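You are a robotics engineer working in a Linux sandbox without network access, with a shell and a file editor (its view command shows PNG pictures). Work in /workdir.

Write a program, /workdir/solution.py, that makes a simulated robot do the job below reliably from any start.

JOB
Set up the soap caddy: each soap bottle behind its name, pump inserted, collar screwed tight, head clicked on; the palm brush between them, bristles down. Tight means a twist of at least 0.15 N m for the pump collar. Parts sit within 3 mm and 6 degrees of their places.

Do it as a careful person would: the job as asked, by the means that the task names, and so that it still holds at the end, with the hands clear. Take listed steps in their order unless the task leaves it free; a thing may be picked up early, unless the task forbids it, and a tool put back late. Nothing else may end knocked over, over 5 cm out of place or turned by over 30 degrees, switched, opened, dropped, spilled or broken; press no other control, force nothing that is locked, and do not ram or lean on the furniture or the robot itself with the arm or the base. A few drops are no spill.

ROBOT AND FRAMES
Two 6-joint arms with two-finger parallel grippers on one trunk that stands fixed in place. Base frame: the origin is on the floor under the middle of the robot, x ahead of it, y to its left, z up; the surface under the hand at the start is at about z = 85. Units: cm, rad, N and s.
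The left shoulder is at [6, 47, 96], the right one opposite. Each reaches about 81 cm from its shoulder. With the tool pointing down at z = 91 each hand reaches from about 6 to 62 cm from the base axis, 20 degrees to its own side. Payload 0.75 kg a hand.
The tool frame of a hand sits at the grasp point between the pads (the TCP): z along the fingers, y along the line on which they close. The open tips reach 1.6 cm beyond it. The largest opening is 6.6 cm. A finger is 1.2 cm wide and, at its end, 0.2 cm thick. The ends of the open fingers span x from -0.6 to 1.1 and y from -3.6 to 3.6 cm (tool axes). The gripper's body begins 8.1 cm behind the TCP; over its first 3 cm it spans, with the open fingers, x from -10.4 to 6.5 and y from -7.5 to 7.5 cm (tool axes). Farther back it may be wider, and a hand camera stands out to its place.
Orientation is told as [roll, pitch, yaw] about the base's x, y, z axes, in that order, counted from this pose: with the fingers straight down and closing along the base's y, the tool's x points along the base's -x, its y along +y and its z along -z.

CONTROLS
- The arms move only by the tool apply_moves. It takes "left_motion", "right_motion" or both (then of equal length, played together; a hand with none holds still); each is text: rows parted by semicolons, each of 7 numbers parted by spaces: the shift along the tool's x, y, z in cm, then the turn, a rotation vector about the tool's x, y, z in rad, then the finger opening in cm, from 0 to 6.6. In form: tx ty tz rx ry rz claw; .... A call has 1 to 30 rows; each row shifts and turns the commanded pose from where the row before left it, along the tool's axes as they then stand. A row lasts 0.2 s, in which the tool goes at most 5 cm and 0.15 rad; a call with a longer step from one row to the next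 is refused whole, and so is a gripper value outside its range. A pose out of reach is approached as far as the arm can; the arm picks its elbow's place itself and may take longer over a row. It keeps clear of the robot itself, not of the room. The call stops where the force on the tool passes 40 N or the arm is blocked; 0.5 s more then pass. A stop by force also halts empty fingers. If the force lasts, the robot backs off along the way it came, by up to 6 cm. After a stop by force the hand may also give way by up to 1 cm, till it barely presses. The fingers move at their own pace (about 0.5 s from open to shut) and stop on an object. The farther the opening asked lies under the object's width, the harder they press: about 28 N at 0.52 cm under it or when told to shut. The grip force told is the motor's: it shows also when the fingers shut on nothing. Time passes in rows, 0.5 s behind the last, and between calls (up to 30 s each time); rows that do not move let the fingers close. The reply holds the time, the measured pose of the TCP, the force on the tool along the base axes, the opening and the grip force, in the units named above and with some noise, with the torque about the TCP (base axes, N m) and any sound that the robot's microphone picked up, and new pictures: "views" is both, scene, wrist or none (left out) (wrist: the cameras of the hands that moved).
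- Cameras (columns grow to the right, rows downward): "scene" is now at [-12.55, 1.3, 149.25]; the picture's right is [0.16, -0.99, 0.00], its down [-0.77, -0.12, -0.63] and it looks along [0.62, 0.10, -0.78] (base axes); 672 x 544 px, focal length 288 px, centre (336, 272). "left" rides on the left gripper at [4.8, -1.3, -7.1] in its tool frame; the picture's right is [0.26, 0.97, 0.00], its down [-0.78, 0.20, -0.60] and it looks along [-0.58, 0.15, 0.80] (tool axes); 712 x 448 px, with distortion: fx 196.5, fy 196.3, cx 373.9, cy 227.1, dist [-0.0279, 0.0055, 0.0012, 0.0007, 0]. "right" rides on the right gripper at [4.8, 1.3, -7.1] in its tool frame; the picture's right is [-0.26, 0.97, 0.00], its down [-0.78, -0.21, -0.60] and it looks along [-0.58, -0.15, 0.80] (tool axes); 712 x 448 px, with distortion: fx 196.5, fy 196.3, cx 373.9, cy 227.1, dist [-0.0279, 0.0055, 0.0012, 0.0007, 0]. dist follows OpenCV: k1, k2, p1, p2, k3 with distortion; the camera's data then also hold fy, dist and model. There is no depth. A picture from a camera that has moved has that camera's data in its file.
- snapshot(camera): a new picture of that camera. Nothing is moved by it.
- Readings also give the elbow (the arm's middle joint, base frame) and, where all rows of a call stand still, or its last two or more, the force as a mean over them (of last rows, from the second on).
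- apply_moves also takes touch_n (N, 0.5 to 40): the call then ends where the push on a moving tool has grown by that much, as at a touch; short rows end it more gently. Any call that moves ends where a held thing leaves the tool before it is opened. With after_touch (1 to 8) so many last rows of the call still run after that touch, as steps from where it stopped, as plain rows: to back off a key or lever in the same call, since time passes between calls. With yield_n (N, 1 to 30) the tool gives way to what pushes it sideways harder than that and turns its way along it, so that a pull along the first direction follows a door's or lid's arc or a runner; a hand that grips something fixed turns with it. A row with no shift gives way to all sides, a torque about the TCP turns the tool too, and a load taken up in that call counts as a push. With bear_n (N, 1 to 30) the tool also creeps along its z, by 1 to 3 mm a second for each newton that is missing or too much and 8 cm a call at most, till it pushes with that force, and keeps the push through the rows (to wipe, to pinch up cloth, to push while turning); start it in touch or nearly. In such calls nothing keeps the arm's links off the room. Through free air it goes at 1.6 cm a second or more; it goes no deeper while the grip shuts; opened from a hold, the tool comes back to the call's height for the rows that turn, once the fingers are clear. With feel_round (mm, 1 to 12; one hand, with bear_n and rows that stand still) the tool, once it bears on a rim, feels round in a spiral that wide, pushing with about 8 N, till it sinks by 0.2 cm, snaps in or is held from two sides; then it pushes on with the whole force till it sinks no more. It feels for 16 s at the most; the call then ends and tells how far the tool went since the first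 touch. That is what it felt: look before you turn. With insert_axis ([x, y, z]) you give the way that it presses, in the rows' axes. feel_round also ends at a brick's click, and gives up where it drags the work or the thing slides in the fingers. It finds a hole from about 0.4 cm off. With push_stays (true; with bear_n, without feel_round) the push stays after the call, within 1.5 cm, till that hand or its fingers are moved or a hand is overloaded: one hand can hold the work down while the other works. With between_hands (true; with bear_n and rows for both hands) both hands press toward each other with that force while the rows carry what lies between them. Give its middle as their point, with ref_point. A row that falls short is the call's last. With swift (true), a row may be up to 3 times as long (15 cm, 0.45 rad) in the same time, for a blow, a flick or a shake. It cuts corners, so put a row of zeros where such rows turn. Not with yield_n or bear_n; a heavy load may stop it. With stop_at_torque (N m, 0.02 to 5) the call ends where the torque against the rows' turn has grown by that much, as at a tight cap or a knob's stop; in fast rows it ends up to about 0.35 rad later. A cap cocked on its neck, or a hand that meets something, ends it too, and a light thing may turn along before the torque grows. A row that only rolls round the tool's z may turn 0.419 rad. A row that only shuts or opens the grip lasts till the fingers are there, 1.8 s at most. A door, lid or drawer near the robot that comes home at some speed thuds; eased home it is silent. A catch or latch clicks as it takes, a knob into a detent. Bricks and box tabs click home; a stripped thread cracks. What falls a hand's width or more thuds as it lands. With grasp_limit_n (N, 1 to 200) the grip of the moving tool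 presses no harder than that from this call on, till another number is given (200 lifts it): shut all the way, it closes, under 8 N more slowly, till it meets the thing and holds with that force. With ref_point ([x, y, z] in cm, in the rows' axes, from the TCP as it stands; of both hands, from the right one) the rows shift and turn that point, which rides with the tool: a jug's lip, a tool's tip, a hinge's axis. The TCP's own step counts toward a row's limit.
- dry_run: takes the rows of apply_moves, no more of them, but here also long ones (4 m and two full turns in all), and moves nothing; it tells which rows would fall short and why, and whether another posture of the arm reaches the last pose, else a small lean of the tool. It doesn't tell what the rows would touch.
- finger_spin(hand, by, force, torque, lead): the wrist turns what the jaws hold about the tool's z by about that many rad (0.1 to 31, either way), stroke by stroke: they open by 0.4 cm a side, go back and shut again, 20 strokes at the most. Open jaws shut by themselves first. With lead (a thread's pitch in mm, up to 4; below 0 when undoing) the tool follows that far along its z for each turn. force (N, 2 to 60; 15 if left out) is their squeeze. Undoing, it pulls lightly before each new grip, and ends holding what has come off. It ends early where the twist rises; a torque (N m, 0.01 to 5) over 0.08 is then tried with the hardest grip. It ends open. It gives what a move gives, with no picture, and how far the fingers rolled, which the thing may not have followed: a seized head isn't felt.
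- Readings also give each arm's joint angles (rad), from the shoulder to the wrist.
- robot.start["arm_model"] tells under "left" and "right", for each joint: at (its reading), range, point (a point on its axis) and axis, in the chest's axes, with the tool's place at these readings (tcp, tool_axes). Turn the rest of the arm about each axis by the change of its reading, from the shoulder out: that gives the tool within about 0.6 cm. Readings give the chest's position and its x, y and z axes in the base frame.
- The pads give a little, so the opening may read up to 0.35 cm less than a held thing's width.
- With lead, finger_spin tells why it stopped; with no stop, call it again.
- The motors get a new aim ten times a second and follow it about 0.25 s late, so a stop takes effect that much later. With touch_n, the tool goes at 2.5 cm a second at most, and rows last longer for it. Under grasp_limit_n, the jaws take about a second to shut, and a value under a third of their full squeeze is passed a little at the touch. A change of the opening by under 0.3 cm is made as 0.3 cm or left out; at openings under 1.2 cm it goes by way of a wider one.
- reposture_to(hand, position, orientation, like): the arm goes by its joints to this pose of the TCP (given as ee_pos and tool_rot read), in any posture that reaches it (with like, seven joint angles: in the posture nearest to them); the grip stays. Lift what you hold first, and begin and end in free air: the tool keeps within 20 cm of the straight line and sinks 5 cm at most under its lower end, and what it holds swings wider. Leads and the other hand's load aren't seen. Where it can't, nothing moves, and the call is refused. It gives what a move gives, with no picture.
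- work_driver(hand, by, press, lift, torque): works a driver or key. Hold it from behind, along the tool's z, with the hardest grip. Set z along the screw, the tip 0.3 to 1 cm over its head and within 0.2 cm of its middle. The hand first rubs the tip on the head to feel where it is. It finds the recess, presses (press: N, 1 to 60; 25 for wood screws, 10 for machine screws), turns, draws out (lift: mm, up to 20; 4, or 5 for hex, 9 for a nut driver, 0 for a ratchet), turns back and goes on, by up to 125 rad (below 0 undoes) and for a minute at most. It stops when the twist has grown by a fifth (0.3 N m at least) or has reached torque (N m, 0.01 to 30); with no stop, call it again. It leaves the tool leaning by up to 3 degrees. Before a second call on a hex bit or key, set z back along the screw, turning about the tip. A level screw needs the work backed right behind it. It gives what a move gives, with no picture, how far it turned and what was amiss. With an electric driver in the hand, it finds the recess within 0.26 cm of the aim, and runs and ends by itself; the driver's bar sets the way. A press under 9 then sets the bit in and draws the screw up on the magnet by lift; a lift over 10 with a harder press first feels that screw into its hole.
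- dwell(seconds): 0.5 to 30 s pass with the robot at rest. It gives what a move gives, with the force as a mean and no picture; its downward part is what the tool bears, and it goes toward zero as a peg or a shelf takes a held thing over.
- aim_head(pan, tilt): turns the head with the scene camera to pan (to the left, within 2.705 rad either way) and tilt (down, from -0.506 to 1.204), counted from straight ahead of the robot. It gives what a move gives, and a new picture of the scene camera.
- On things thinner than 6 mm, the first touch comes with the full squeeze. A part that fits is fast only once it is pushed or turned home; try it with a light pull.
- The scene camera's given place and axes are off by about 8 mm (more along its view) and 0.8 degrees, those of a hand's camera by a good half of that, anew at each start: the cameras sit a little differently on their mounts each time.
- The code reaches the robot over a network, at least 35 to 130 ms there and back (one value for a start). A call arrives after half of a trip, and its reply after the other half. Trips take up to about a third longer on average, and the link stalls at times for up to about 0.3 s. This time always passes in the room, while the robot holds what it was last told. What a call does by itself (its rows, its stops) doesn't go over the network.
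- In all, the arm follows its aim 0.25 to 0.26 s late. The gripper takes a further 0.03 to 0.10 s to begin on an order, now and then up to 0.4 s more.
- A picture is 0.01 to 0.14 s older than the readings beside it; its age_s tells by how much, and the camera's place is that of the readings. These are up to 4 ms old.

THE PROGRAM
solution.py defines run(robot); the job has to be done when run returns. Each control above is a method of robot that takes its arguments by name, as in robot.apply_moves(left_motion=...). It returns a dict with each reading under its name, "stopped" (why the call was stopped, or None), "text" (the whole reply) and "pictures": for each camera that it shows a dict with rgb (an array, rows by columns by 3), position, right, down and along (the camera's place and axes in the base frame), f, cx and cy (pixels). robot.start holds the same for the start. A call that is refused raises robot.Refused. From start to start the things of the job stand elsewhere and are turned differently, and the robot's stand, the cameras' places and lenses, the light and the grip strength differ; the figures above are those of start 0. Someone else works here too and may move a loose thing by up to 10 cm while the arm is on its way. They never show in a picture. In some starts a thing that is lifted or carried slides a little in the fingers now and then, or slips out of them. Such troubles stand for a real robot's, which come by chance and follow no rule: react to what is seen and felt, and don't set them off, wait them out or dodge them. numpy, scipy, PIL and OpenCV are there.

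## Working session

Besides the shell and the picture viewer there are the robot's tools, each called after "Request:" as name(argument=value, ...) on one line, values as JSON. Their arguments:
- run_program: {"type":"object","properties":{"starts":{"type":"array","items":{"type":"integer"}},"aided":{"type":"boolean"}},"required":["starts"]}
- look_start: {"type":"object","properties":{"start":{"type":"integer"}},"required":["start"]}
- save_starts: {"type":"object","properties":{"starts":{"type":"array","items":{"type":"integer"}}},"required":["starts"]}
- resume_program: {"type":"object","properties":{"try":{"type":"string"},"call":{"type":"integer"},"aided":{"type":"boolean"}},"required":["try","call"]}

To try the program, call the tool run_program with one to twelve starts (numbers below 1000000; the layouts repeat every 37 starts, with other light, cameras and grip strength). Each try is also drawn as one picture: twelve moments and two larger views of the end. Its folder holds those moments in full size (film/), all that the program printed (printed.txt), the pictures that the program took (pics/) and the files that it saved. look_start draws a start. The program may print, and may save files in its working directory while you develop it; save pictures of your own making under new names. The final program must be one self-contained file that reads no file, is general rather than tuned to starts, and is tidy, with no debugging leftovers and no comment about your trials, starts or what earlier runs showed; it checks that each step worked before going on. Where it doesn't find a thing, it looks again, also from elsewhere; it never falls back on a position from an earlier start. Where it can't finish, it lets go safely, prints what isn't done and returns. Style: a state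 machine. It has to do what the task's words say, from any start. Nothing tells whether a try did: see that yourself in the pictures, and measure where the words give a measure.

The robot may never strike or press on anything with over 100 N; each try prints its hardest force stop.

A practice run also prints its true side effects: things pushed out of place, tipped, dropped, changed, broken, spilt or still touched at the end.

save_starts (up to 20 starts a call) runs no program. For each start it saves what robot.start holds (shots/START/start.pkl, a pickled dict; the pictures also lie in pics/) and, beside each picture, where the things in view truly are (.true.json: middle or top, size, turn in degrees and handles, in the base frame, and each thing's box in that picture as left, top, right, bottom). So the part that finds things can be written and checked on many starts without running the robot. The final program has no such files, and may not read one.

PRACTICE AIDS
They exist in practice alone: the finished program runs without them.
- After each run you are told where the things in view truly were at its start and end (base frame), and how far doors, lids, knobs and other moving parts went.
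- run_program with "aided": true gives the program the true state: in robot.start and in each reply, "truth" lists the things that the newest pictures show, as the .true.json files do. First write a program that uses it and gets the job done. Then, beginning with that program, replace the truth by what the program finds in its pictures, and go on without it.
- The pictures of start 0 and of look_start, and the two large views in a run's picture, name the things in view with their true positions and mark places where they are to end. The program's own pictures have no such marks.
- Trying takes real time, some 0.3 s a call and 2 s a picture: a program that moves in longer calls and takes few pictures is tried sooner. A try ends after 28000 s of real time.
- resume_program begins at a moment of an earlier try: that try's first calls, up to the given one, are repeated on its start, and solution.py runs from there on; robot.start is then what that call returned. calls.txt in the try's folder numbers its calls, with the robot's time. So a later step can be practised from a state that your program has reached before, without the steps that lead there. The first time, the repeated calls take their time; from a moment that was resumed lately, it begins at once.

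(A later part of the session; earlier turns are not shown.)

```bash
cd /workdir && sed -n 1,400p src/g_job.py
```

```text
# ---------------------------------------------------------------- the job

BOTTLES = ("dish bottle", "hand bottle")
CADDY_FLOOR = 0.8
# How high the foot of a seated part lies over the foot of the insert or bottle that takes it.
SEAT_HEIGHT = {"insert": 3.1, "collar": 7.9, "head": 10.8}
# How nearly a part has to be over its seat, and how far above its place it may stop and still be in it.
SEATING, LOOSE_FIT = {"collar": (0.07, 1.3), "head": (0.07, 1.15)}, (0.13, 0.8)
THREAD_TRAVEL, THREAD_TURN = 0.6, 4 * np.pi
CLICK_TRAVEL = 0.6
CLICK_PUSHES = (10, 15, 20, 25, 30)
GIVE = 0.9
TWIST_WANTED = 0.28
MOST_SETBACKS, MOST_MISSES = 8, 4
STANDING, LYING, STEEP = (0.0, 0.2), (1.57, 1.8), 0.8
WITHIN_REACH = np.array([39.0, 0.0])
SEARCH_SPOTS = list(product((38, 58), (0, 20, -20, 40)))
HOPEFUL, CONVINCING = 0.3, 0.4


class State(Enum):
    FIND_CADDY = auto()  # turn the head till the caddy shows
    CALIBRATE = auto()   # find the errors of the arms and cameras from views of the caddy
    READ_NAMES = auto()  # tell which bottle belongs at which end, and list the steps
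    SURVEY = auto()      # bring the model of the counter up to date
    CHOOSE = auto()      # choose the next step
    SEEK = auto()        # look for a part that is missing
    PLAN = auto()        # choose a part, a hand, a hold and a place
    PICK = auto()        # take the part up
    CARRY = auto()       # bring it near its place, and look at that closely
    GAUGE = auto()       # measure how a part that had fallen hangs in the fingers
    SEAT = auto()        # lower the part into its place; a head is pressed on
    LET_GO = auto()      # open the fingers, and see that the part sits
    BRACE = auto()       # hold a bottle with one hand, and bring the other to its collar
    SCREW = auto()       # turn the collar till it is tight
    CLICK = auto()       # press on a head that has not clicked yet
    RECOVER = auto()     # free the hands after a setback
    FINISH = auto()      # clear the hands, and tell what is not done
    DONE = auto()


class Step(NamedTuple):
    """One step of the job: what is done, to which kind of part, and for which bottle."""
    action: str
    kind: str
    bottle: str = ""

    def __str__(self):
        owner = "" if self.bottle in ("", self.kind) else f" of the {self.bottle}"
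        return f"{self.action} the {self.kind}{owner}"


def collar_on(bottle, share=1.0):
    """A collar that is screwed on to a bottle by a share of its thread."""
    return Thing("collar", bottle.foot + (SEAT_HEIGHT["insert"] + SEAT_HEIGHT["collar"] - share * THREAD_TRAVEL) * UP)


class Job:
    """The state machine. Each state has a method of its name, which returns the next state."""

    def __init__(self, robot):
        self.robot, self.scene = robot, Scene()
        self.arms = left, right = Arm(robot, "left"), Arm(robot, "right")
        left.partner, right.partner = right, left
        # A fit or a plan that has nothing to work on raises a ValueError.
        self.troubles = Setback, robot.Refused, ValueError
        self.head_camera, self.overview, self.name_views = None, None, []
        self.holes, self.steps, self.step, self.setbacks = {}, [], None, Counter()
        # The part in transfer, its place, the way to either, its hold, and its likeness while that hold is known.
        self.part = self.place = self.way = self.hold = self.likeness = self.twist = None

    def run(self, state=State.FIND_CADDY):
        while state is not State.DONE:
            try:
                state = getattr(self, state.name.lower())()
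            except self.troubles as setback:
                print(f"Setback in {state.name}: {setback}")
                self.setbacks[self.step] += 1
                state = State.FINISH if self.setbacks[self.step] > MOST_SETBACKS + 4 else State.RECOVER

    # Knowledge

    def base_of(self, step):
        """The thing that takes the step's part, if it is ready for it."""
        if step.kind not in SEAT_HEIGHT:
            return self.scene.one("caddy")
        bottle = self.scene.one(step.bottle)
        return bottle and bottle.part(step.bottle if step.kind == "insert" else "insert")

    def seated(self, step):
        """The part that sits in the step's seat, if there is one."""
        base, point, _ = self.seat_of(step)
        return base and base.part_at(point)

    def is_done(self, step):
        part = self.seated(step)
        return bool(part) and part.kind == step.kind and (step.action == "seat" or part.fast)

    def seat_of(self, step):
        if step.kind in SEAT_HEIGHT:
            return Place(self.base_of(step), SEAT_HEIGHT[step.kind] * UP)
        return Place(self.base_of(step), np.array([self.holes[step.kind], 0, CADDY_FLOOR]))

    def goal(self):
        """The part, upright where it is to be put."""
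        return Thing(self.part.kind, self.place.foot())

    def free_seats(self, kinds):
        """The empty places that take parts of these kinds."""
        seats = [self.seat_of(step) for step in self.steps if step.action == "seat" and step.kind in kinds]
        if "insert" in kinds:
            seats += [Place(self.scene.one("stand"), hole) for hole in STAND_HOLES]
        return [seat for seat in seats if seat.base in self.scene.things() and not seat.base.part_at(seat.point)]

    def final_hold(self):
        """The hold as seen from the part's place. If it is not known, the fingers go down to just over the counter."""
        if not self.likeness:
            return Hold(self.hold.grip, 2.8 * UP, leaning(0, 0.5))
        return self.hold.laid(self.place.attitude, self.part.shape)

    def entry_depth(self):
        if not self.likeness:
            return self.part.shape.height
        return DEPTH[self.part.kind] if self.place.base else 0.0

    def rise_of(self, part):
        seated = part not in self.scene.loose or (part.kind == "insert" and part.tilt() < STEEP)
        return DEPTH[part.kind] + 1.5 if seated else 3.0

    # Motion

    def load_of(self, arm):
        """Points on what the hand carries, in its own axes."""
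        if not self.scene.held or arm is not self.way.arm:
            return NOTHING
        point, axes = self.hold.tool_on(self.scene.held)
        return (np.vstack([thing.surface() for thing in self.scene.held.family()]) - point) @ axes

    def go(self, arm, posture):
        obstacles, load = self.scene.things(), self.load_of(arm)
        if self.scene.held and not len(load):
            obstacles.append(self.scene.held)
        with suppress(Shortfall):
            return arm.travel(plan_route(arm, posture, obstacles, load))
        arm.travel(plan_route(arm, posture, obstacles, load))

    def park(self, arm):
        """Take an empty hand out of the way."""
        point = np.array([33.0, 42.0 * arm.side, 116.0])
        if norm(arm.pose()[0] - point) > 3 and not len(self.load_of(arm)):
            self.go(arm, arm.postures(point, leaning(arm.heading_to(point), 0.3)))

    def back_away(self, arm, away, distance=6.0):
        point, axes = arm.pose()
        arm.follow(arm.line(point + distance * away, axes, step=1.5))

    def lower(self, arm, point, axes):
        """Lower the tool in short steps till something holds it up. Returns how far above the point that is."""
        arm.anchor()
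        level = arm.pose()[0][2]
        while level > point[2] - GIVE and arm.pose()[0][2] - level < GIVE:
            level = max(level - 0.7, point[2] - GIVE - 0.01)
            arm.follow(arm.line(np.r_[point[:2], level], axes, arm.goal, 0.35), rest=1, touching=True)
        return arm.pose()[0][2] - point[2]

    def press(self, arm, point, axes):
        """Bear down over a point harder and harder till a snap is heard. End over it, so the bottle is left upright."""
        arm.relax()
        for push in CLICK_PUSHES:
            if "snap" not in arm.heard:
                aim = np.r_[point[:2], arm.pose(arm.goal)[0][2] - 0.15]
                arm.follow(arm.line(aim, axes, arm.goal).repeat(2, 0), rest=2, touching=True, push=push)
        arm.relax()
        arm.settle(np.r_[point[:2], arm.pose()[0][2]], axes, 0.25, 1.0, 3)
        return "snap" in arm.heard

    # Seeing

    def head_view(self):
        view = View(self.robot.snapshot(camera="scene")["pictures"]["scene"])
        view.position, view.axes = self.head_camera or (view.position, view.axes)
        for arm in self.arms:
            cloud, needs = arm_cloud(arm, arm.joints, arm.gap, self.load_of(arm))
            view.free[view.cover(cloud[needs < 1], 3) | view.cover(cloud[needs > 1], 20)] = 0
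        return view

    def look(self, arm):
        """A hand's view; what the hand holds is checked in it and then struck from it."""
        view = arm.look()
        if len(self.load_of(arm)):
            self.check_hold(arm, view)
            view.free = uncovered(view, self.scene.held.family())
        return view

    def check_hold(self, arm, view):
        """Make sure that the part is still in the hand, and find its new pose if it has slid."""
        part, (point, axes) = self.scene.held, arm.pose()
        if arm.gap < SHUT:
            raise Setback(f"the {part.kind} is no longer in the hand")
        part.place(*self.hold.thing_at(point, axes))
        if not self.likeness or len(self.likeness.trace[0]) < 20:
            return
        pivot, held = self.hold.grip.height, self.likeness
        frame = np.c_[cross(axes[:, 1], UP), axes[:, 1], UP]
        held.place(part.foot, part.axes)
        results = [(fit(held, [view], (), np.zeros(6), reaches=(2,))[0] + 0.18, held)]
        for sunk, swing in product((0.0, 0.4, 0.9), (0.0, -0.15, 0.15)) if results[0][0] < 1 else ():
            start = held.moved(-sunk * UP, turn(swing * axes[:, 1]), pivot)
            share, pose = fit(start, [view], (), IN_FINGERS, frame, pivot, narrowing(9))
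            results.append((share - 0.6 * angle_between(pose.axes, held.axes), pose))
        share, pose = max(results, key=first_item)
        if share < 0.45 or abs(arm.gap - self.hold.grip.width) > 0.7:
            self.likeness = None
            raise Setback(f"the {part.kind} has slid far in the fingers")
        self.note_hold(part, pose, self.hold.grip)

    def note_hold(self, part, pose, grip):
        """Note the pose in which the hand holds a part."""
        point, axes = self.way.arm.pose()
        part.place(pose.foot, pose.axes)
        self.hold = Hold(grip, part.local(point), part.axes.T @ axes)

    def watch(self, arm, thing, point, axes):
        """Fix a thing's place from two postures near a pose. Returns the views, or None if it is not there."""
        skin, views = thing.shape.skin, []
        marks = thing.at(skin[(skin[:, 2] > thing.shape.height - 3.4) | thing.fallen])
        tilts = (0.0, 0.3) if self.scene.held and self.part.kind in BOTTLES else (0.0, 0.33, 0.66)
        for posture in plan_views_near(arm, point, axes, tilts, marks, self.scene.things(), self.load_of(arm)):
            self.go(arm, posture)
            views.append(self.look(arm))
            before = thing.middle()
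            found = self.scene.locate(thing, views)
            if found and norm(thing.middle() - before) > 2.5:
                return views[-1:]
        return views if found else None

    # States: getting ready

    def find_caddy(self):
        for arm in self.arms:
            arm.opening = OPEN
            self.park(arm)
        for spot in ((45, 8), (50, 25), (50, -10)):
            offset = np.r_[spot, COUNTER] - self.robot.start["pictures"]["scene"]["position"]
            pan, tilt = np.arctan2(offset[1], offset[0]), np.arcsin(-unit(offset)[2])
            reply = self.robot.aim_head(pan=float(pan), tilt=float(tilt))
            self.scene, self.head_camera = Scene(), None
            self.scene.take_stock(View(reply["pictures"]["scene"]))
            if self.scene.one("caddy"):
                return State.CALIBRATE
        raise Setback("the caddy is not in sight")

    def calibrate(self):
        caddy = self.scene.one("caddy")
        marks, views = caddy.at(box_points(*caddy.shape.boxes[0], 4.0)), []
        for arm in self.arms:
            postures, _ = lookouts(arm, marks, self.scene.things(), COUNTER + 19, self.setbacks[None])
            for posture in telling_postures(arm, postures, marks, 9):
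                self.go(arm, posture)
                views.append(arm.look())
            self.park(arm)
        self.name_views = Calibration(self.arms, caddy, views).solve()
        if min(sum(view.arm is arm for view in self.name_views) for arm in self.arms) < 7:
            for arm in self.arms:
                arm.errors = np.zeros(15)
            raise Setback("the views of the caddy do not agree")
        view = self.head_view()
        if lock_on_caddy(view, caddy) < 0.5:
            raise Setback("the caddy is not where the hands saw it")
        self.head_camera = view.position, view.axes
        self.scene.loose = [caddy]
        self.scene.take_stock(view)
        return State.READ_NAMES

    def read_names(self):
        caddy = self.scene.one("caddy")
        votes = [name_evidence(view, caddy, self.scene.others(caddy)) for view in self.name_views]
        far_side = np.sign(caddy.axes[0, 1]) * 3.5
        for arm, end in product(self.arms, (HOLE_SPACING, -HOLE_SPACING)):
            if abs(np.sum(votes)) < NAMES_READ:
                marks = caddy.at([[end + x, far_side, 1.5] for x in np.linspace(-2.5, 2.5, 9)])
                posture = lookout_behind(arm, marks, np.sign(far_side) * caddy.axes[:, 1], self.scene.things())
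                if posture is not None:
                    self.park(arm.partner)
                    self.go(arm, posture)
                    view = arm.look()
                    self.scene.locate(caddy, [view])
                    votes.append(name_evidence(view, caddy, self.scene.others(caddy)))
        if abs(np.sum(votes)) < NAMES_READ:
            raise Setback("the names on the caddy cannot be read")
        dish_end = np.sign(np.sum(votes)) * HOLE_SPACING
        self.holes = {"dish bottle": dish_end, "hand bottle": -dish_end, "brush": 0.0}
        bottles = sorted(BOTTLES, key=lambda kind: -caddy.at([self.holes[kind], 0, 0])[1])
        for bottle in bottles:
            self.steps += [Step("seat", bottle, bottle), Step("seat", "insert", bottle),
                           Step("seat", "collar", bottle), Step("tighten", "collar", bottle)]
        self.steps += [Step(action, "head", bottle) for bottle in bottles for action in ("seat", "click")]
        self.steps.append(Step("seat", "brush"))
        return State.SURVEY

    def survey(self):
        for arm in self.arms:
            self.park(arm)
        self.overview = self.head_view()
        self.scene.take_stock(self.overview)
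        return State.CARRY if self.scene.held else State.CHOOSE

    # States: deciding

    def open_steps(self):
        """The steps that can be taken, in order. A bottle that was taken out for its collar waits for that."""
        blocked = set()
        for step in self.steps:
            bottle = self.scene.one(step.bottle)
            waits = (step.kind == step.bottle and bottle and bottle.set_aside
                     and not any(self.given_up(other) for other in self.steps if other.bottle == step.bottle)
                     and not self.is_done(Step("tighten", "collar", step.bottle)))
            if self.is_done(step) or waits:
                continue
            if self.given_up(step) or (step.bottle in blocked and step.kind != step.bottle):
                blocked.add(step.bottle)
            else:
                yield step

    def given_up(self, step):
        return self.setbacks[step] >= MOST_SETBACKS

    def choose(self):
        self.step = next(self.open_steps(), None)
        if self.step is None:
            return State.FINISH
        for thing in reversed(self.scene.things()):
            if thing.unseen >= MOST_MISSES and thing.kind != "caddy":
                self.scene.lose(thing)
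        if self.scene.missing:
            return State.SEEK
        if self.step.action == "click":
            return State.CLICK
        if self.step.kind == "collar":
            bottle = self.scene.one(self.step.bottle)
            self.twist = plan_twist(self.arms, bottle, collar_on(bottle), self.scene.things())
            if self.twist.cost > (50 if bottle.set_aside else 10.5):
                return self.set_aside(bottle)
            if self.step.action == "tighten":
                return State.BRACE
        return State.PLAN

    def spare_parts(self):
        in_use = [self.seated(step) for step in self.steps if self.is_done(step)]
        return [part for part in self.scene.all_of(self.step.kind) if part not in in_use]

    def plan(self):
        """Choose a part for the step, and its way. A fallen one comes first, unless that has failed too often."""
        fallen_first = self.setbacks[self.step] < MOST_SETBACKS / 2
        parts = [part for part in self.spare_parts() if part.fallen == fallen_first] or self.spare_parts()
        if not parts:
            self.scene.missing.append(Thing(self.step.kind, WORK_MIDDLE))
            return State.SEEK
        if parts[0].fallen and self.step.kind != "insert":
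            return self.turn_over(parts[0])
        way, part = min(((self.way_to_seat(part, self.scene.things(part), self.rise_of(part)), part) for part in parts),
                        key=lambda entry: entry[0].cost + 0.02 * norm(entry[1].foot - self.seat_of(self.step).foot()))
        if way.cost < 9:
            return self.begin(part, way, self.seat_of(self.step))
        if part.fallen:
            return self.turn_over(part)
        return self.set_aside(self.scene.one(self.step.bottle) if part.kind == "insert" else part)

    def begin(self, part, way, place):
        self.part, self.way, self.place = part, way, place
        return State.PICK

    def way_to_seat(self, part, obstacles, rise):
        picks = plan_picks(self.arms, part, part.entry_in(GRIPS)[:1], obstacles, rise)
        return plan_transfer(picks, Thing(part.kind, self.seat_of(self.step).foot()), obstacles, DEPTH[part.kind] + 1.5)

    def set_aside(self, part):
        """Plan to put a part on a free spot, or a bottle into the other hole, from where the step can be done."""
        obstacles, best = self.scene.things(part), (np.inf, None, None)
        picks = plan_picks(self.arms, part, GRIPS[part.kind], obstacles, self.rise_of(part))
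        places = self.free_seats(BOTTLES) if part.kind in BOTTLES and part.kind != self.step.kind else []
        places += [Place(None, spot) for spot in self.scene.free_spots(self.overview, 4.5, WITHIN_REACH)[:20]]
        for place in places:
            moved = Thing(part.kind, place.foot())
            if part.kind == self.step.kind:
                onward = self.way_to_seat(moved, obstacles, 3.0)
            else:
                onward = plan_twist(self.arms, moved, collar_on(moved), obstacles + [moved])
            if onward.cost < best[0]:
                way = plan_transfer(picks, moved, obstacles, DEPTH[part.kind] + 1.5 if place.base else 2.0)
                best = min(best, (way.cost + onward.cost, way, place), key=first_item)
            if best[0] < 6:
                break
        if best[1] is None:
            raise Setback(f"no hand can bring the {part.kind} to where it is needed")
        return self.begin(part, *best[1:])

    def turn_over(self, part):
```

```bash
cd /workdir && sed -n 401,747p src/g_job.py
```

```text
        """Plan to stand a fallen part on a free spot; or else to lay it on its side, or as it lies, on one."""
        near = WITHIN_REACH + [0, 0.4 * part.foot[1]]
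        spots = self.scene.free_spots(self.overview, 5.0 + part.shape.height / 8, near)[:9]
        others = self.scene.things(part)
        stages = [STANDING] * (part.kind != "insert") + [LYING] * (abs(part.tilt() - np.pi / 2) > 0.7) + [[None]]
        for obstacles in (others, [thing for thing in others if thing.shape.height > 2.5]):
            picks = plan_picks(self.arms, part, part.entry_in(GRIPS), obstacles, 3.0)
            for tips in stages:
                options = []
                for spot, tip in product(spots, tips):
                    attitude = (lambda hold: part.axes) if tip is None else partial(Hold.tipped, angle=tip)
                    way = plan_transfer(picks, Thing(part.kind, spot), others, 2.0,
                                        lambda hold: hold.laid(attitude(hold), part.shape))
                    if way.cost < 14:
                        options.append((way.cost + 3 * (tip or 0), way, Place(None, spot, attitude(way.spun_hold()))))
                if options:
                    return self.begin(part, *min(options, key=first_item)[1:])
        raise Setback(f"no hand can take the {part.kind} as it lies")

    # States: seeking a part

    def seek(self):
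        """Look for a missing part from above: where it was last, where the head's camera hints at it, then all over."""
        part, searched = self.scene.missing[0], []
        seats = self.free_seats(self.holes if part.kind in self.holes else [part.kind])
        hints = self.scene.guesses(part.kind, self.overview, WORK_MIDDLE, WORK_EXTENT)
        hints = [pose.middle() for _, pose in sorted(hints, key=lambda hint: -hint[0])[:3]]
        for spot in [part.middle(), *hints, *(seat.foot() for seat in seats), *SEARCH_SPOTS]:
            spot = np.r_[spot[:2], COUNTER]
            if any(norm(spot - other) < 5 for other in searched):
                continue
            searched.append(spot)
            score, pose = self.look_down(part, spot, 12.0, 18.0, seats)
            if score > HOPEFUL:
                score, pose = self.look_down(part, pose.middle() - UP, 2.5, 10 + 0.6 * part.shape.height, seats)
                if score > CONVINCING:
                    self.scene.regain(part, pose, seats)
                    return State.CHOOSE
        self.scene.missing.remove(part)
        self.setbacks[self.step] += 2
        raise Setback(f"no {part.kind} is in sight")

    def look_down(self, part, spot, extent, height, seats):
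        """Look round a spot from several sides. Returns how likely the part's likeliest pose is, and that pose."""
        rings = (1.0, 0.7 * extent + part.shape.height / 3, np.arange(12.0)), (part.shape.height, 2.0, np.arange(6.0))
        marks, views = spot + np.vstack([circle(*ring) for ring in rings]), []
        for arm in sorted(self.arms, key=lambda arm: norm(arm.shoulder - spot)):
            postures, _ = lookouts(arm, marks, self.scene.things(), spot[2] + height, self.setbacks[self.step])
            if len(postures) and len(views) < 3:
                self.park(arm.partner)
                for posture in spread_out(arm, postures, spot, 4):
                    with suppress(Setback):
                        self.go(arm, posture)
                        views.append(arm.look())
        return self.scene.identify(part, views, spot, extent, seats) if len(views) > 1 else (0.0, part)

    # States: moving a part

    def pick(self):
        if not self.grasp(self.part):
            return State.CHOOSE
        self.take_up(self.way.arm, self.part)
        return State.CARRY

    def grasp(self, part):
        """Close the fingers on a part. Returns False if it has moved so far that a new plan is needed."""
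        arm, way, grip = self.way.arm, self.way, self.way.hold.grip
        planned_point, planned_axes = way.tool_on(part)
        self.park(arm.partner)
        arm.opening = grip.opening
        views = self.watch(arm, part, *way.tool_on(part, 5.0))
        for back in (BACK_OFF, 3.0):
            if not views:
                self.lose_sight_of(part)
            point, axes = way.tool_on(part)
            if norm(point - planned_point) > 2.5 or angle_between(axes, planned_axes) > 0.35:
                return False
            if back == BACK_OFF:
                self.go(arm, arm.postures(*way.tool_on(part, back)))
            else:
                arm.follow(arm.line(*way.tool_on(part, back), step=1.5))
                views = views if self.scene.locate(part, views + [arm.look()]) else None
        if not views:
            self.lose_sight_of(part)
        if norm(way.tool_on(part)[0] - point) > 1.0:
            self.back_away(arm, way.away)
            return False
        point, axes = way.tool_on(part)
        arm.follow(arm.line(point, axes), rest=1)
        arm.settle(point, axes, 0.18, 0.2, 3)
        arm.grip(0)
        if abs(arm.gap - grip.width) > 0.6 or arm.gap < SHUT:
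            raise Setback(f"the fingers did not close on the {part.kind}")
        return True

    def lose_sight_of(self, part):
        if self.scene.lineage(part)[0].kind != "caddy":
            self.scene.lose(part)
        raise Setback(f"the {part.kind} is not where it was seen")

    def take_up(self, arm, part):
        """Note how the fingers hold the part, and lift it clear."""
        view, rise, grip = arm.look(), self.rise_of(part), self.way.hold.grip
        point, axes = arm.pose()
        centred = part.moved(axes[:, 1] * ((point - part.on_axis(grip.height)) @ axes[:, 1] + grip.pad[1]))
        spread = (0.1, 0.1, 0.1, 0.06, 0.01, 0.06) if part.fallen else (0.04, 0.06, 0.04, 0.01, 0.01, 0.05)
        _, pose = fit(centred, [view], self.scene.others(part), spread, axes, grip.height, narrowing(9))
        self.note_hold(part, pose, grip)
        self.scene.remove(part)
        self.scene.held, self.likeness = part, traced(part, view)
        arm.follow(arm.line(point + rise * (part.axes[:, 2] if part.fallen and part.tilt() < STEEP else UP), axes))

    def way_to_place(self, headroom):
        rise = self.entry_depth() + headroom
        return plan_approach(self.way.arm, self.goal(), self.final_hold(), self.scene.things(), rise, False)

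    def carry(self):
        arm, part, depth = self.way.arm, self.part, self.entry_depth()
        way = self.way_to_place(1.5)
        if np.isinf(way.cost) or not self.likeness or (self.place.base and self.place.base.unseen >= MOST_MISSES):
            return self.put_down()
        self.way = way
        if self.place.base:
            point, axes = way.tool_on(self.goal())
            if not self.watch(arm, self.place.base, point + (depth + 2.0) * UP, axes):
                raise Setback(f"the seat of the {part.kind} is not where it was seen")
            if norm(way.tool_on(self.goal())[0] - point) > 2.0:
                return State.CARRY
        return State.GAUGE if self.place.base and part.fallen else State.SEAT

    def gauge(self):
        """Measure with the other hand's camera how a part that was taken up lying hangs in the fingers."""
        arm, other, part, pivot = self.way.arm, self.way.arm.partner, self.part, self.hold.grip.height
        views, (point, axes), others = [arm.look()], arm.pose(), self.scene.things()
        part.place(*self.hold.thing_at(point, axes))
        postures, shares = lookouts(other, part.surface()[::8], others + [part], point[2] - 6, self.setbacks[self.step])
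        if len(postures):
            sights = unit(other.camera_pose(postures)[0] - part.middle())
            self.go(other, postures[np.argmax(shares * np.abs(sights @ axes[:, 1]))])
            views.append(other.look())
            self.park(other)
            starts = [part.moved(rotation=turn(swing * axes[:, 1]), pivot=pivot) for swing in np.arange(-5, 6) / 10]
            poses = [fit(start, views, others, SWUNG, axes, pivot, narrowing(9))[1] for start in starts]
            score, pose = max(((support(pose, views[1:], others), pose) for pose in poses), key=first_item)
            if score > HOPEFUL:
                self.note_hold(part, pose, self.hold.grip)
                self.likeness = traced(part, views[0])
        part.fallen = False
        return State.CARRY

    def put_down(self):
        """Choose a free spot for the part in the hand."""
        arm, part = self.way.arm, self.part
        spots = self.scene.free_spots(self.overview, part.shape.radius + 2.0, WITHIN_REACH + [0, 12 * arm.side])[:20]
        for most, tip, spot in product((5, 14), STANDING * (part.kind != "insert") + LYING, spots):
            self.place = Place(None, spot, self.hold.tipped(tip))
            way = self.way_to_place(2.0)
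            if way.cost < most + 9 * (tip == 0):
                self.way = way
                return State.SEAT
        raise Setback(f"there is no place for the {part.kind}")

    def seat(self):
        arm, part, base, depth = self.way.arm, self.part, self.place.base, self.entry_depth()
        precision, slack = SEATING.get(part.kind, LOOSE_FIT) if base else (0.2, 1.5 + depth)
        nudges = np.r_[0, 0, [1.7] * 4, 3.0, 3.0][:, None] * precision * circle(0, 1, 2.4 * np.arange(8))
        point, axes = self.way.tool_on(self.goal())
        self.go(arm, arm.postures(point + (depth + 2.0) * UP, axes))
        for nudge in nudges:
            view = self.look(arm)
            if base:
                self.scene.refine(base, view)
            point, axes = self.way._replace(hold=self.final_hold()).tool_on(self.goal())
            point = point + nudge
            over = point + (min(depth, 2.8 if part.kind == "collar" else depth) + 0.6) * UP
            arm.follow(arm.line(point + (depth + 0.8) * UP, axes), rest=1)
            arm.follow(arm.line(over, axes), rest=1)
            arm.settle(over, axes, precision, 0.35, 6)
            arm.heard = ""
            if self.lower(arm, point, axes) < slack:
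                part.fast = bool(base) and part.kind == "head" and self.press(arm, point, axes)
                return State.LET_GO
            arm.relax()
            arm.follow(arm.line(point + (depth + 1.5) * UP, axes))
        if not base:
            raise Setback(f"the {part.kind} cannot be put down")
        self.setbacks[self.step] += 1
        return self.put_down()

    def let_go(self):
        arm, part, (base, point, attitude) = self.way.arm, self.part, self.place
        arm.relax()
        part.place(*self.hold.thing_at(*arm.pose()))
        arm.grip(self.hold.grip.opening)
        if not base and (part.fallen or attitude[2, 2] < 1 or not self.likeness):
            self.setbacks[self.step] += 1
            self.scene.lose(part)
            self.back_away(arm, self.way.away, BACK_OFF)
            return State.SURVEY
        self.scene.held, part.set_aside = None, part.kind != self.step.kind
        if base:
            base.take(part, point)
        else:
            part.straighten(point)
            self.scene.loose.append(part)
        score, rise = self.inspect(arm, part)
        if base and not part.fast and (score < 0.22 or rise > 1.3):
            self.scene.lose(part)
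            raise Setback(f"the {part.kind} does not sit in its place")
        return State.SURVEY

    def inspect(self, arm, part):
        """Draw the hand back from a part. Returns how well the part shows, and how far it stands above its place."""
        self.back_away(arm, self.way.away, 3.0)
        view, others = arm.look(), self.scene.others(part)
        fits = [fit(part.moved(rise * UP), [view], others, JUST_SEATED) for rise in (0, 0.6, 1.5)]
        _, pose = max(fits, key=lambda result: result[0] - 0.1 * abs(result[1].foot[2] - part.foot[2]))
        self.back_away(arm, self.way.away, BACK_OFF - 3.0)
        return support(pose, [view], others), pose.foot[2] - part.foot[2]

    # States: making parts fast

    def brace(self):
        if np.isinf(self.twist.cost):
            raise Setback("the hands cannot both reach the bottle")
        bottle, way = self.scene.one(self.step.bottle), self.twist.brace
        arm, turner = way.arm, self.twist.turner
        planned = bottle.middle()
        arm.opening, turner.arm.opening = OPEN, COLLAR_GRIP.opening
        self.go(arm, arm.postures(*way.tool_on(Thing(bottle.kind, bottle.foot), 7.0)))
        if not self.scene.locate(bottle, [arm.look()]):
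            raise Setback("the bottle is not where it was seen")
        if norm(bottle.middle() - planned) > 2.0:
            return State.SURVEY
        point, axes = way.tool_on(Thing(bottle.kind, bottle.foot))
        arm.follow(arm.line(point, axes), rest=1)
        arm.settle(point, axes, 0.15, 0.3, 3)
        arm.grip(0)
        if abs(arm.gap - BOTTLE_GRIP.width) > 0.6:
            raise Setback("the fingers did not close on the bottle")
        arm.follow(arm.joints[None], rest=1, push=6.0)
        self.go(turner.arm, turner.arm.postures(*turner.tool_on(collar_on(bottle), 6.0)))
        view = turner.arm.look()
        for thing in (bottle, bottle.part("insert")):
            self.scene.refine(thing, view)
        return State.SCREW

    def take_collar(self, way, collar):
        """Close the fingers on a collar, higher up if they catch the bottle, and lower if they miss."""
        for _ in range(3):
            way.arm.settle(*way.tool_on(collar), 0.2, 0.2, 3)
            way.arm.grip(0)
            excess = way.arm.gap - COLLAR_GRIP.width
            if abs(excess) < 0.4:
                return
            way.arm.grip(COLLAR_GRIP.opening)
            collar.place(collar.foot + 0.3 * np.sign(excess) * UP, collar.axes)
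        raise Setback("the fingers did not close on the collar")

    def screw(self):
        _, brace, turner, last_spin = self.twist
        arm, bottle, collar = turner.arm, self.scene.one(self.step.bottle), self.seated(self.step)
        home = collar_on(bottle, 0.5)
        spins, pitch = np.linspace(turner.spin, last_spin, int((turner.spin - last_spin) / 0.07) + 2, retstep=True)
        arm.follow(arm.line(*turner.tool_on(home)), rest=1)
        most = max(collar.turned, THREAD_TURN) + 1.5 * np.pi
        while not collar.fast and collar.turned < most:
            self.take_collar(turner, home)
            stroke, done = arm.solve(*turner.hold.spun(spins).tool_on(home), arm.joints), 1
            arm.anchor()
            while done < len(stroke) and not collar.fast:
                rows = stroke[done:done + max(3, int((collar.turned - 0.93 * THREAD_TURN) / pitch))]
                arm.follow(rows, rest=2, touching=True, push=4.0)
                done, collar.turned = done + len(rows), collar.turned - len(rows) * pitch
                collar.fast = (arm.torque[2] - brace.arm.torque[2]) / 2 > TWIST_WANTED
            arm.relax()
            arm.grip(COLLAR_GRIP.opening)
            if not collar.fast:
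                arm.follow(stroke[-2::-1][len(stroke) % 2::2], rest=1)
        self.back_away(arm, -arm.pose()[1][:, 2])
        self.park(arm)
        brace.arm.relax()
        brace.arm.grip(OPEN)
        self.back_away(brace.arm, brace.away, 7.0)
        if not collar.fast:
            raise Setback("the collar does not get tight")
        bottle.part("insert").take(collar, (SEAT_HEIGHT["collar"] - THREAD_TRAVEL) * UP)
        return State.SURVEY

    def click(self):
        """Take hold of a head that sits on its stem without having clicked, and press it home."""
        head, grip, (insert, seat, _) = self.seated(self.step), GRIPS["head"][0], self.seat_of(self.step)
        insert.take(head, seat + CLICK_TRAVEL * UP)
        self.way = min((plan_approach(arm, head, grip.hold(lean), self.scene.things(head), 1.0, True)
                        for arm, lean in product(self.arms, LEANS[:5])), key=lambda way: way.cost)
        if np.isinf(self.way.cost):
            raise Setback("no hand can reach the head")
        if not self.grasp(head):
            return State.CHOOSE
        arm = self.way.arm
        arm.heard = ""
        head.fast = self.press(arm, *arm.pose())
        arm.relax()
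        arm.grip(grip.opening)
        insert.take(head, seat)
        score, rise = self.inspect(arm, head)
        head.fast = head.fast or (score > CONVINCING and rise < CLICK_TRAVEL / 2)
        if not head.fast:
            raise Setback("the head does not click on")
        return State.SURVEY

    # States: ending

    def free_hand(self, arm):
        if arm.opening == 0 and not len(self.load_of(arm)):
            arm.relax()
            arm.grip(min(OPEN, arm.gap + 2.5))
            self.back_away(arm, -arm.pose()[1][:, 2], 5.0)

    def recover(self):
        """Free the hands, but keep hold of a part that is being carried."""
        if self.scene.held and self.way.arm.gap < SHUT:
            self.part.place(*self.hold.thing_at(*self.way.arm.pose()))
            self.scene.lose(self.part)
        for arm in self.arms:
            self.free_hand(arm)
        return State.SURVEY if self.steps else State.FIND_CADDY

    def finish(self):
        """Set down what is still held, clear the hands, and tell what is left undone."""
        with suppress(*self.troubles):
            if self.scene.held:
                self.put_down()
                self.seat()
                self.let_go()
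        for arm in self.arms:
            with suppress(*self.troubles):
                self.free_hand(arm)
                self.park(arm)
        for step in self.steps or ["set up the caddy"]:
            if not self.steps or not self.is_done(step):
                print(f"Not done: {step}")
        return State.DONE


def run(robot):
    Job(robot).run()
```

```bash
cd /workdir && cat src/f_scene.py
```

```text
# ---------------------------------------------------------------- what is on the counter

STOCK = {"caddy": 1, "stand": 1, "dish bottle": 1, "hand bottle": 1, "brush": 1, "collar": 2, "head": 2, "insert": 2,
         "scrubber": 1}
WORK_MIDDLE, WORK_EXTENT = np.array([51.5, 8.0, COUNTER]), (24.5, 53.0)
UPRIGHT_YAWS = {"caddy": range(40, 141, 5), "stand": range(0, 180, 10), "head": range(0, 360, 20),
                "scrubber": range(0, 180, 10)}
LEAST_SCORE = {"caddy": 0.52, "stand": 0.45, "dish bottle": 0.45, "hand bottle": 0.35, "brush": 0.35,
               "collar": 0.6, "head": 0.62, "insert": 0.55, "scrubber": 0.4}
# The ways in which a part comes to rest when it falls: how far it is tipped, and how it is rolled about its axis.
RESTING = {"dish bottle": [(0, 0), (90, 0)], "hand bottle": [(0, 0), (90, 0)], "brush": [(0, 0), (95, 0), (180, 0)],
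           "insert": [(84, 0), (105, 0), (66, 0), (180, 0)], "collar": [(0, 0), (90, 0), (180, 0)],
           "head": [(0, 0), (90, 77), (90, -77), (180, 0)]}
STAND_HOLES = [(-2.8, 0, 0.9), (2.8, 0, 0.9)]
HOLE_SPACING = 7.5
# Where an insert may lodge: the holes, the level and the point of its axis that meet there, and how far it is tipped.
LODGING = {"stand": ((-2.8, 2.8), 9.4, 5.7, (0.2, 0.32, 0.44, 0.56, 0.68)),
           "caddy": ((-HOLE_SPACING, 0, HOLE_SPACING), 2.3, 9.7, (1.94, 2.08))}
# How far a thing may shift along, and turn about, three axes when it is fitted to pictures.
ANYHOW = (0.6, 0.6, 0.3, 0.06, 0.06, 0.15)
ON_COUNTER = (0.8, 0.8, 0.08, 0, 0, 0.15)
IN_SEAT = (0.25, 0.25, 0.08, 0.004, 0.004, 0)
JUST_SEATED = (0.15, 0.15, 0.2, 0.02, 0.02, 0.05)
IN_FINGERS = (0.1, 0.03, 0.25, 0.02, 0.1, 0.04)
SWUNG = (0.25, 0.25, 0.25, 0.05, 0.1, 0.05)
GOOD_SHARE = 0.42


def upright_poses(kind, spot):
    return [Thing(kind, spot, about_z(np.radians(yaw))) for yaw in UPRIGHT_YAWS.get(kind, [0])]


def resting_poses(kind, spot):
    """For each way of resting, the poses in which a fallen thing may lie over a spot."""
    for tip, roll in np.radians(RESTING[kind]):
        yaws = np.radians(range(0, 360, 12)) if np.sin(tip) > 0.1 or kind == "head" else [0.0]
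        poses = [Thing(kind, spot, about_z(yaw) @ about_y(tip) @ about_z(roll), True) for yaw in yaws]
        yield [pose.moved(spot - np.r_[pose.middle()[:2], pose.lowest()]) for pose in poses]


def lodged_poses(ledge):
    """The poses in which an insert may lodge in a free hole: askew in its stand, or top first in the caddy."""
    holes, level, pivot, tips = LODGING[ledge.kind]
    inserts = [Thing("insert", ledge.at([x, 0, level - pivot]), fallen=True) for x in holes
               if all(abs(part.seat[0] - x) > 1.5 for part in ledge.carries)]
    return [insert.moved(rotation=about_z(yaw) @ about_y(tip), pivot=pivot)
            for insert, yaw, tip in product(inserts, np.radians(range(0, 360, 10)), tips)]


class Place(NamedTuple):
    """Where a part's foot goes: a point of the thing that takes it, or a spot on the counter, with its axes there."""
    base: Thing
    point: np.ndarray
    attitude: np.ndarray = np.eye(3)

    def foot(self):
        return self.base.at(self.point) if self.base else self.point


class Scene:
    """The things that rest on the counter, what they carry, the thing in a hand, and parts that have to be sought."""

    def __init__(self):
        self.loose, self.held, self.missing = [], None, []

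    def things(self, without=None):
        left_out = without.family() if without else []
        return [thing for root in self.loose for thing in root.family() if thing not in left_out]

    def all_of(self, kind):
        roots = self.loose + self.missing + ([self.held] if self.held else [])
        return [thing for root in roots for thing in root.family() if thing.kind == kind]

    def one(self, kind):
        return next(iter(self.all_of(kind)), None)

    def lineage(self, thing):
        """The things that carry a thing, from the counter up, and the thing itself."""
        return [carrier for carrier in self.things() if thing in carrier.family()]

    def remove(self, thing):
        carriers = self.lineage(thing)
        (carriers[-2].carries if len(carriers) > 1 else self.loose).remove(thing)

    def lose(self, part):
        """Note that a part has to be sought, starting from where it was last."""
        if part is self.held:
            self.held = None
        else:
            self.remove(part)
        self.missing.append(part)
        part.set_aside, part.unseen = False, 0

    def regain(self, part, pose, seats):
        """Note where a missing part is. It has fallen unless it stands in one of the seats or on the counter."""
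        part.place(pose.foot, pose.axes)
        self.missing.remove(part)
        for seat in seats:
            if norm(part.foot - seat.foot()) < 1.0 and part.tilt() < 0.2:
                return seat.base.take(part, seat.point)
        part.fallen = bool(part.tilt() > 0.2 or part.foot[2] > COUNTER + 1)
        if not part.fallen:
            part.straighten(part.foot)
        self.loose.append(part)

    def others(self, thing):
        return [other for other in self.things() if other is not thing]

    def match(self, thing, view, radius):
        """Search round a thing's place. Returns the best score, the pose there, and how much of it should show."""
        wide = radius > 5
        free = uncovered(view, self.things(thing) if wide else self.others(thing))
        expected = (sample(free, view.project(thing.outline(view)[0])) > 0.5).mean()
        if thing.kind == "head":
            turns = np.radians(range(-180, 180, 20))
        elif len(thing.shape.boxes) or thing.tilt() > 0.5:
            turns = np.radians(range(-48, 49, 6) if wide else range(-12, 13, 4))
        else:
            turns = [0.0]
        found = search(view, free, [thing.moved(rotation=about_z(angle)) for angle in turns], (radius, radius))
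        return (*(found[0] if found else (0.0, thing)), expected)

    def discover(self, kind, view):
        """Add the unknown things of a kind that stand upright in a view. Inserts come with their stand."""
        missing = STOCK[kind] - len(self.all_of(kind))
        if missing <= 0 or kind == "insert":
            return
        found = search(view, uncovered(view, self.things()), upright_poses(kind, WORK_MIDDLE), WORK_EXTENT)
        found = [thing for score, thing in found if score > LEAST_SCORE[kind] and self.plausible(thing)]
        self.loose += found[:missing]
        if found and kind == "stand":
            for hole in STAND_HOLES[:STOCK["insert"] - len(self.all_of("insert"))]:
                found[0].take(Thing("insert", hole), hole)

    def plausible(self, thing):
        """Whether a pose lies in the work area and cuts into no other thing."""
        within = (np.abs(thing.middle() - WORK_MIDDLE)[:2] < np.add(WORK_EXTENT, 1)).all()
        return within and all(other.distance(thing.surface(), 0.0).min() > -0.9 for other in self.things(thing))

    def take_stock(self, view):
        """Bring the known things up to date from a wide view, and add those that are missing."""
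        for thing in sorted(self.loose, key=lambda thing: list(STOCK).index(thing.kind)):
            score, _, expected = self.match(thing, view, 1.6)
            if not thing.fallen and expected > 0.3 and score < 0.75 * expected * LEAST_SCORE[thing.kind]:
                score, pose, _ = self.match(thing, view, 12.0)
                if score > LEAST_SCORE[thing.kind] * (0.7 if thing.carries else 1.0):
                    thing.place(pose.foot, pose.axes)
                elif expected > 0.8 and not thing.carries and thing.kind != "caddy":
                    self.loose.remove(thing)
        for kind in STOCK:
            self.discover(kind, view)

    def guesses(self, kind, view, spot, extent, ledge=None):
        """Scored poses in which a part may have come to rest round a spot, on the counter or on top of a ledge."""
        free, spot = uncovered(view, self.others(ledge)), np.r_[spot[:2], COUNTER]
        if ledge:
            top = ledge.at(ledge.shape.skin[ledge.shape.skin[:, 2] > ledge.shape.height - 0.1])
            free *= view.cover(np.vstack([top + shift for shift in circle(2.0, 3.0, np.arange(6.0))] + [top]), 2)
            spot[2] = top[0, 2]
        return [found for trials in resting_poses(kind, spot) for found in search(view, free, trials, extent)[:3]]

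    def identify(self, part, views, spot, extent, seats):
        """Of a missing part's poses round a spot or in the seats: how well the best one is borne out, and that pose."""
        others = self.things()

        def likeliest(trials, count, spread):
            trials = sorted(trials, key=lambda trial: -support(trial, views, others))
            return [fit(trial, views, others, spread)[1] for trial in trials[:count]]

        ledges = [thing for thing in self.loose if thing.kind in LODGING
                  and norm((thing.foot - spot)[:2]) < thing.shape.radius + extent]
        poses = [pose for view, ledge in product(views, [None] + ledges)
                 for _, pose in self.guesses(part.kind, view, spot, (extent, extent), ledge)]
        lying = likeliest(poses, 12, ANYHOW)
        lying += likeliest([pose.moved(rotation=turn(np.pi * pose.axes[:, 0])) for pose in lying[:4]], 4, ANYHOW)
        lodged = [pose for ledge in ledges if part.kind == "insert" for pose in lodged_poses(ledge)]
        seated = [pose for seat in seats for pose in upright_poses(part.kind, seat.foot())]
        # The more poses of a sort there are, the likelier it is that one of them fits by chance.
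        odds = [(-0.1 * (pose.lowest() > COUNTER + 2), pose) for pose in lying if self.plausible(pose)]
        odds += [(0.0, pose) for pose in likeliest(lodged, 3, ANYHOW)]
        odds += [(0.1, pose) for pose in likeliest(seated, 6, IN_SEAT)]
        return max(((bonus + support(pose, views, others) + 0.03 * pose.axes[:, 2] @ part.axes[:, 2], pose)
                    for bonus, pose in odds), key=first_item, default=(0.0, part))

    def refine(self, thing, view):
        """Mend a thing's place a little by one more close view."""
        share, pose = fit(thing, [view], self.others(thing), (0.08, 0.08, 0.02, 0, 0, 0.002), reaches=(5, 3, 2, 2))
        if share > GOOD_SHARE:
            thing.place(pose.foot, pose.axes)

    def best_fit(self, thing, views, spread):
        """Fit a thing to the edges that lie close to its outline, and to those that lie farther off."""
        fits = [fit(thing, views, self.others(thing), spread, reaches=narrowing(first)) for first in (6, 18)]
        return max(fits, key=first_item)

    def locate(self, thing, views):
        """Fit a thing, and those that carry it, to close views. Returns whether it is there."""
        root, *carried = self.lineage(thing)
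        share, pose = self.best_fit(root, views, ON_COUNTER)
        retries = (2.5, views, 0.7), (2.5, views[-1:], GOOD_SHARE), (12.0, views[-1:], GOOD_SHARE)
        for radius, recent, enough in retries:
            if share < enough:
                score, start, expected = self.match(root, views[-1], radius)
                if score > 0.2 and (expected > 0.3 or root is thing):
                    other_share, other_pose = fit(start, recent, self.things(root), ON_COUNTER, reaches=narrowing(9))
                    if other_share > max(share + 0.08, GOOD_SHARE if radius < 5 else 0.6):
                        share, pose = other_share, other_pose
        for member, inner in zip([root] + carried, carried + [None]):
            if share > GOOD_SHARE * 0.8:
                member.place(pose.foot, pose.axes)
            if inner:
                share, pose = self.best_fit(inner, views, IN_SEAT)
        thing.unseen = 0 if share > GOOD_SHARE * 0.8 else thing.unseen + 1
        return not thing.unseen

    def free_spots(self, view, room, near):
        """Spots on the counter with bare room around them: first those that are roomy and near a point, well apart."""
        spots = np.array(list(product(np.arange(33, 56, 1.5), np.arange(-42, 41, 1.5), [COUNTER])))
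        disc = np.vstack([circle(0, radius, np.linspace(0, 6.2, 20)) for radius in np.linspace(0.8, room, 4)])
        rooms = cKDTree(np.vstack([thing.surface()[:, :2] for thing in self.things()])).query(spots[:, :2])[0]
        dark = sample(view.colour, view.project(spots[:, None] + disc)).max((1, 2)) < 105
        bare = dark & view.sees(spots) & (rooms > room)
        costs, chosen = np.linalg.norm(spots[:, :2] - near, axis=1) - 4 * np.minimum(rooms, 10), []
        for spot in spots[bare][np.argsort(costs[bare])]:
            if all(norm(spot - other) > 4 for other in chosen):
                chosen.append(spot)
        return chosen


NAMES_READ = 0.12


def name_evidence(view, caddy, others):
    """Above zero if the green name shows at the caddy's +x end or the orange one at its -x end, below if swapped."""
    eye, evidence = caddy.local(view.position), 0.0
    face, ratio = np.sign(eye[1]) * 3.5, np.log((view.colour[..., 0] + 4) / (view.colour[..., 1] + 4))
    free = uncovered(view, [other for other in others if norm(other.middle() - view.position) < norm(eye) + 5])
    panel = np.array(list(product(np.arange(4.0, 10.6, 0.1), [face], np.linspace(1.0, 2.0, 5))))
    for end in (1, -1):
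        patch = view.project(caddy.at(panel * [end, 1, 1]))
        lettered, seen = np.abs(panel[:, 0] - HOLE_SPACING) < 2.1, sample(free, patch) > 0.99
        facing = unit(eye - [end * HOLE_SPACING, face, 1.5])[1] * np.sign(face)
        if facing > 0.25 and seen[lettered].mean() > 0.6 and seen[~lettered].mean() > 0.3:
            tinge = sample(ratio, patch)[seen & lettered].mean() - np.median(sample(ratio, patch)[seen & ~lettered])
            evidence -= end * np.sign(tinge) * np.clip(abs(tinge) - 0.03, 0, 0.15)
    return evidence
```

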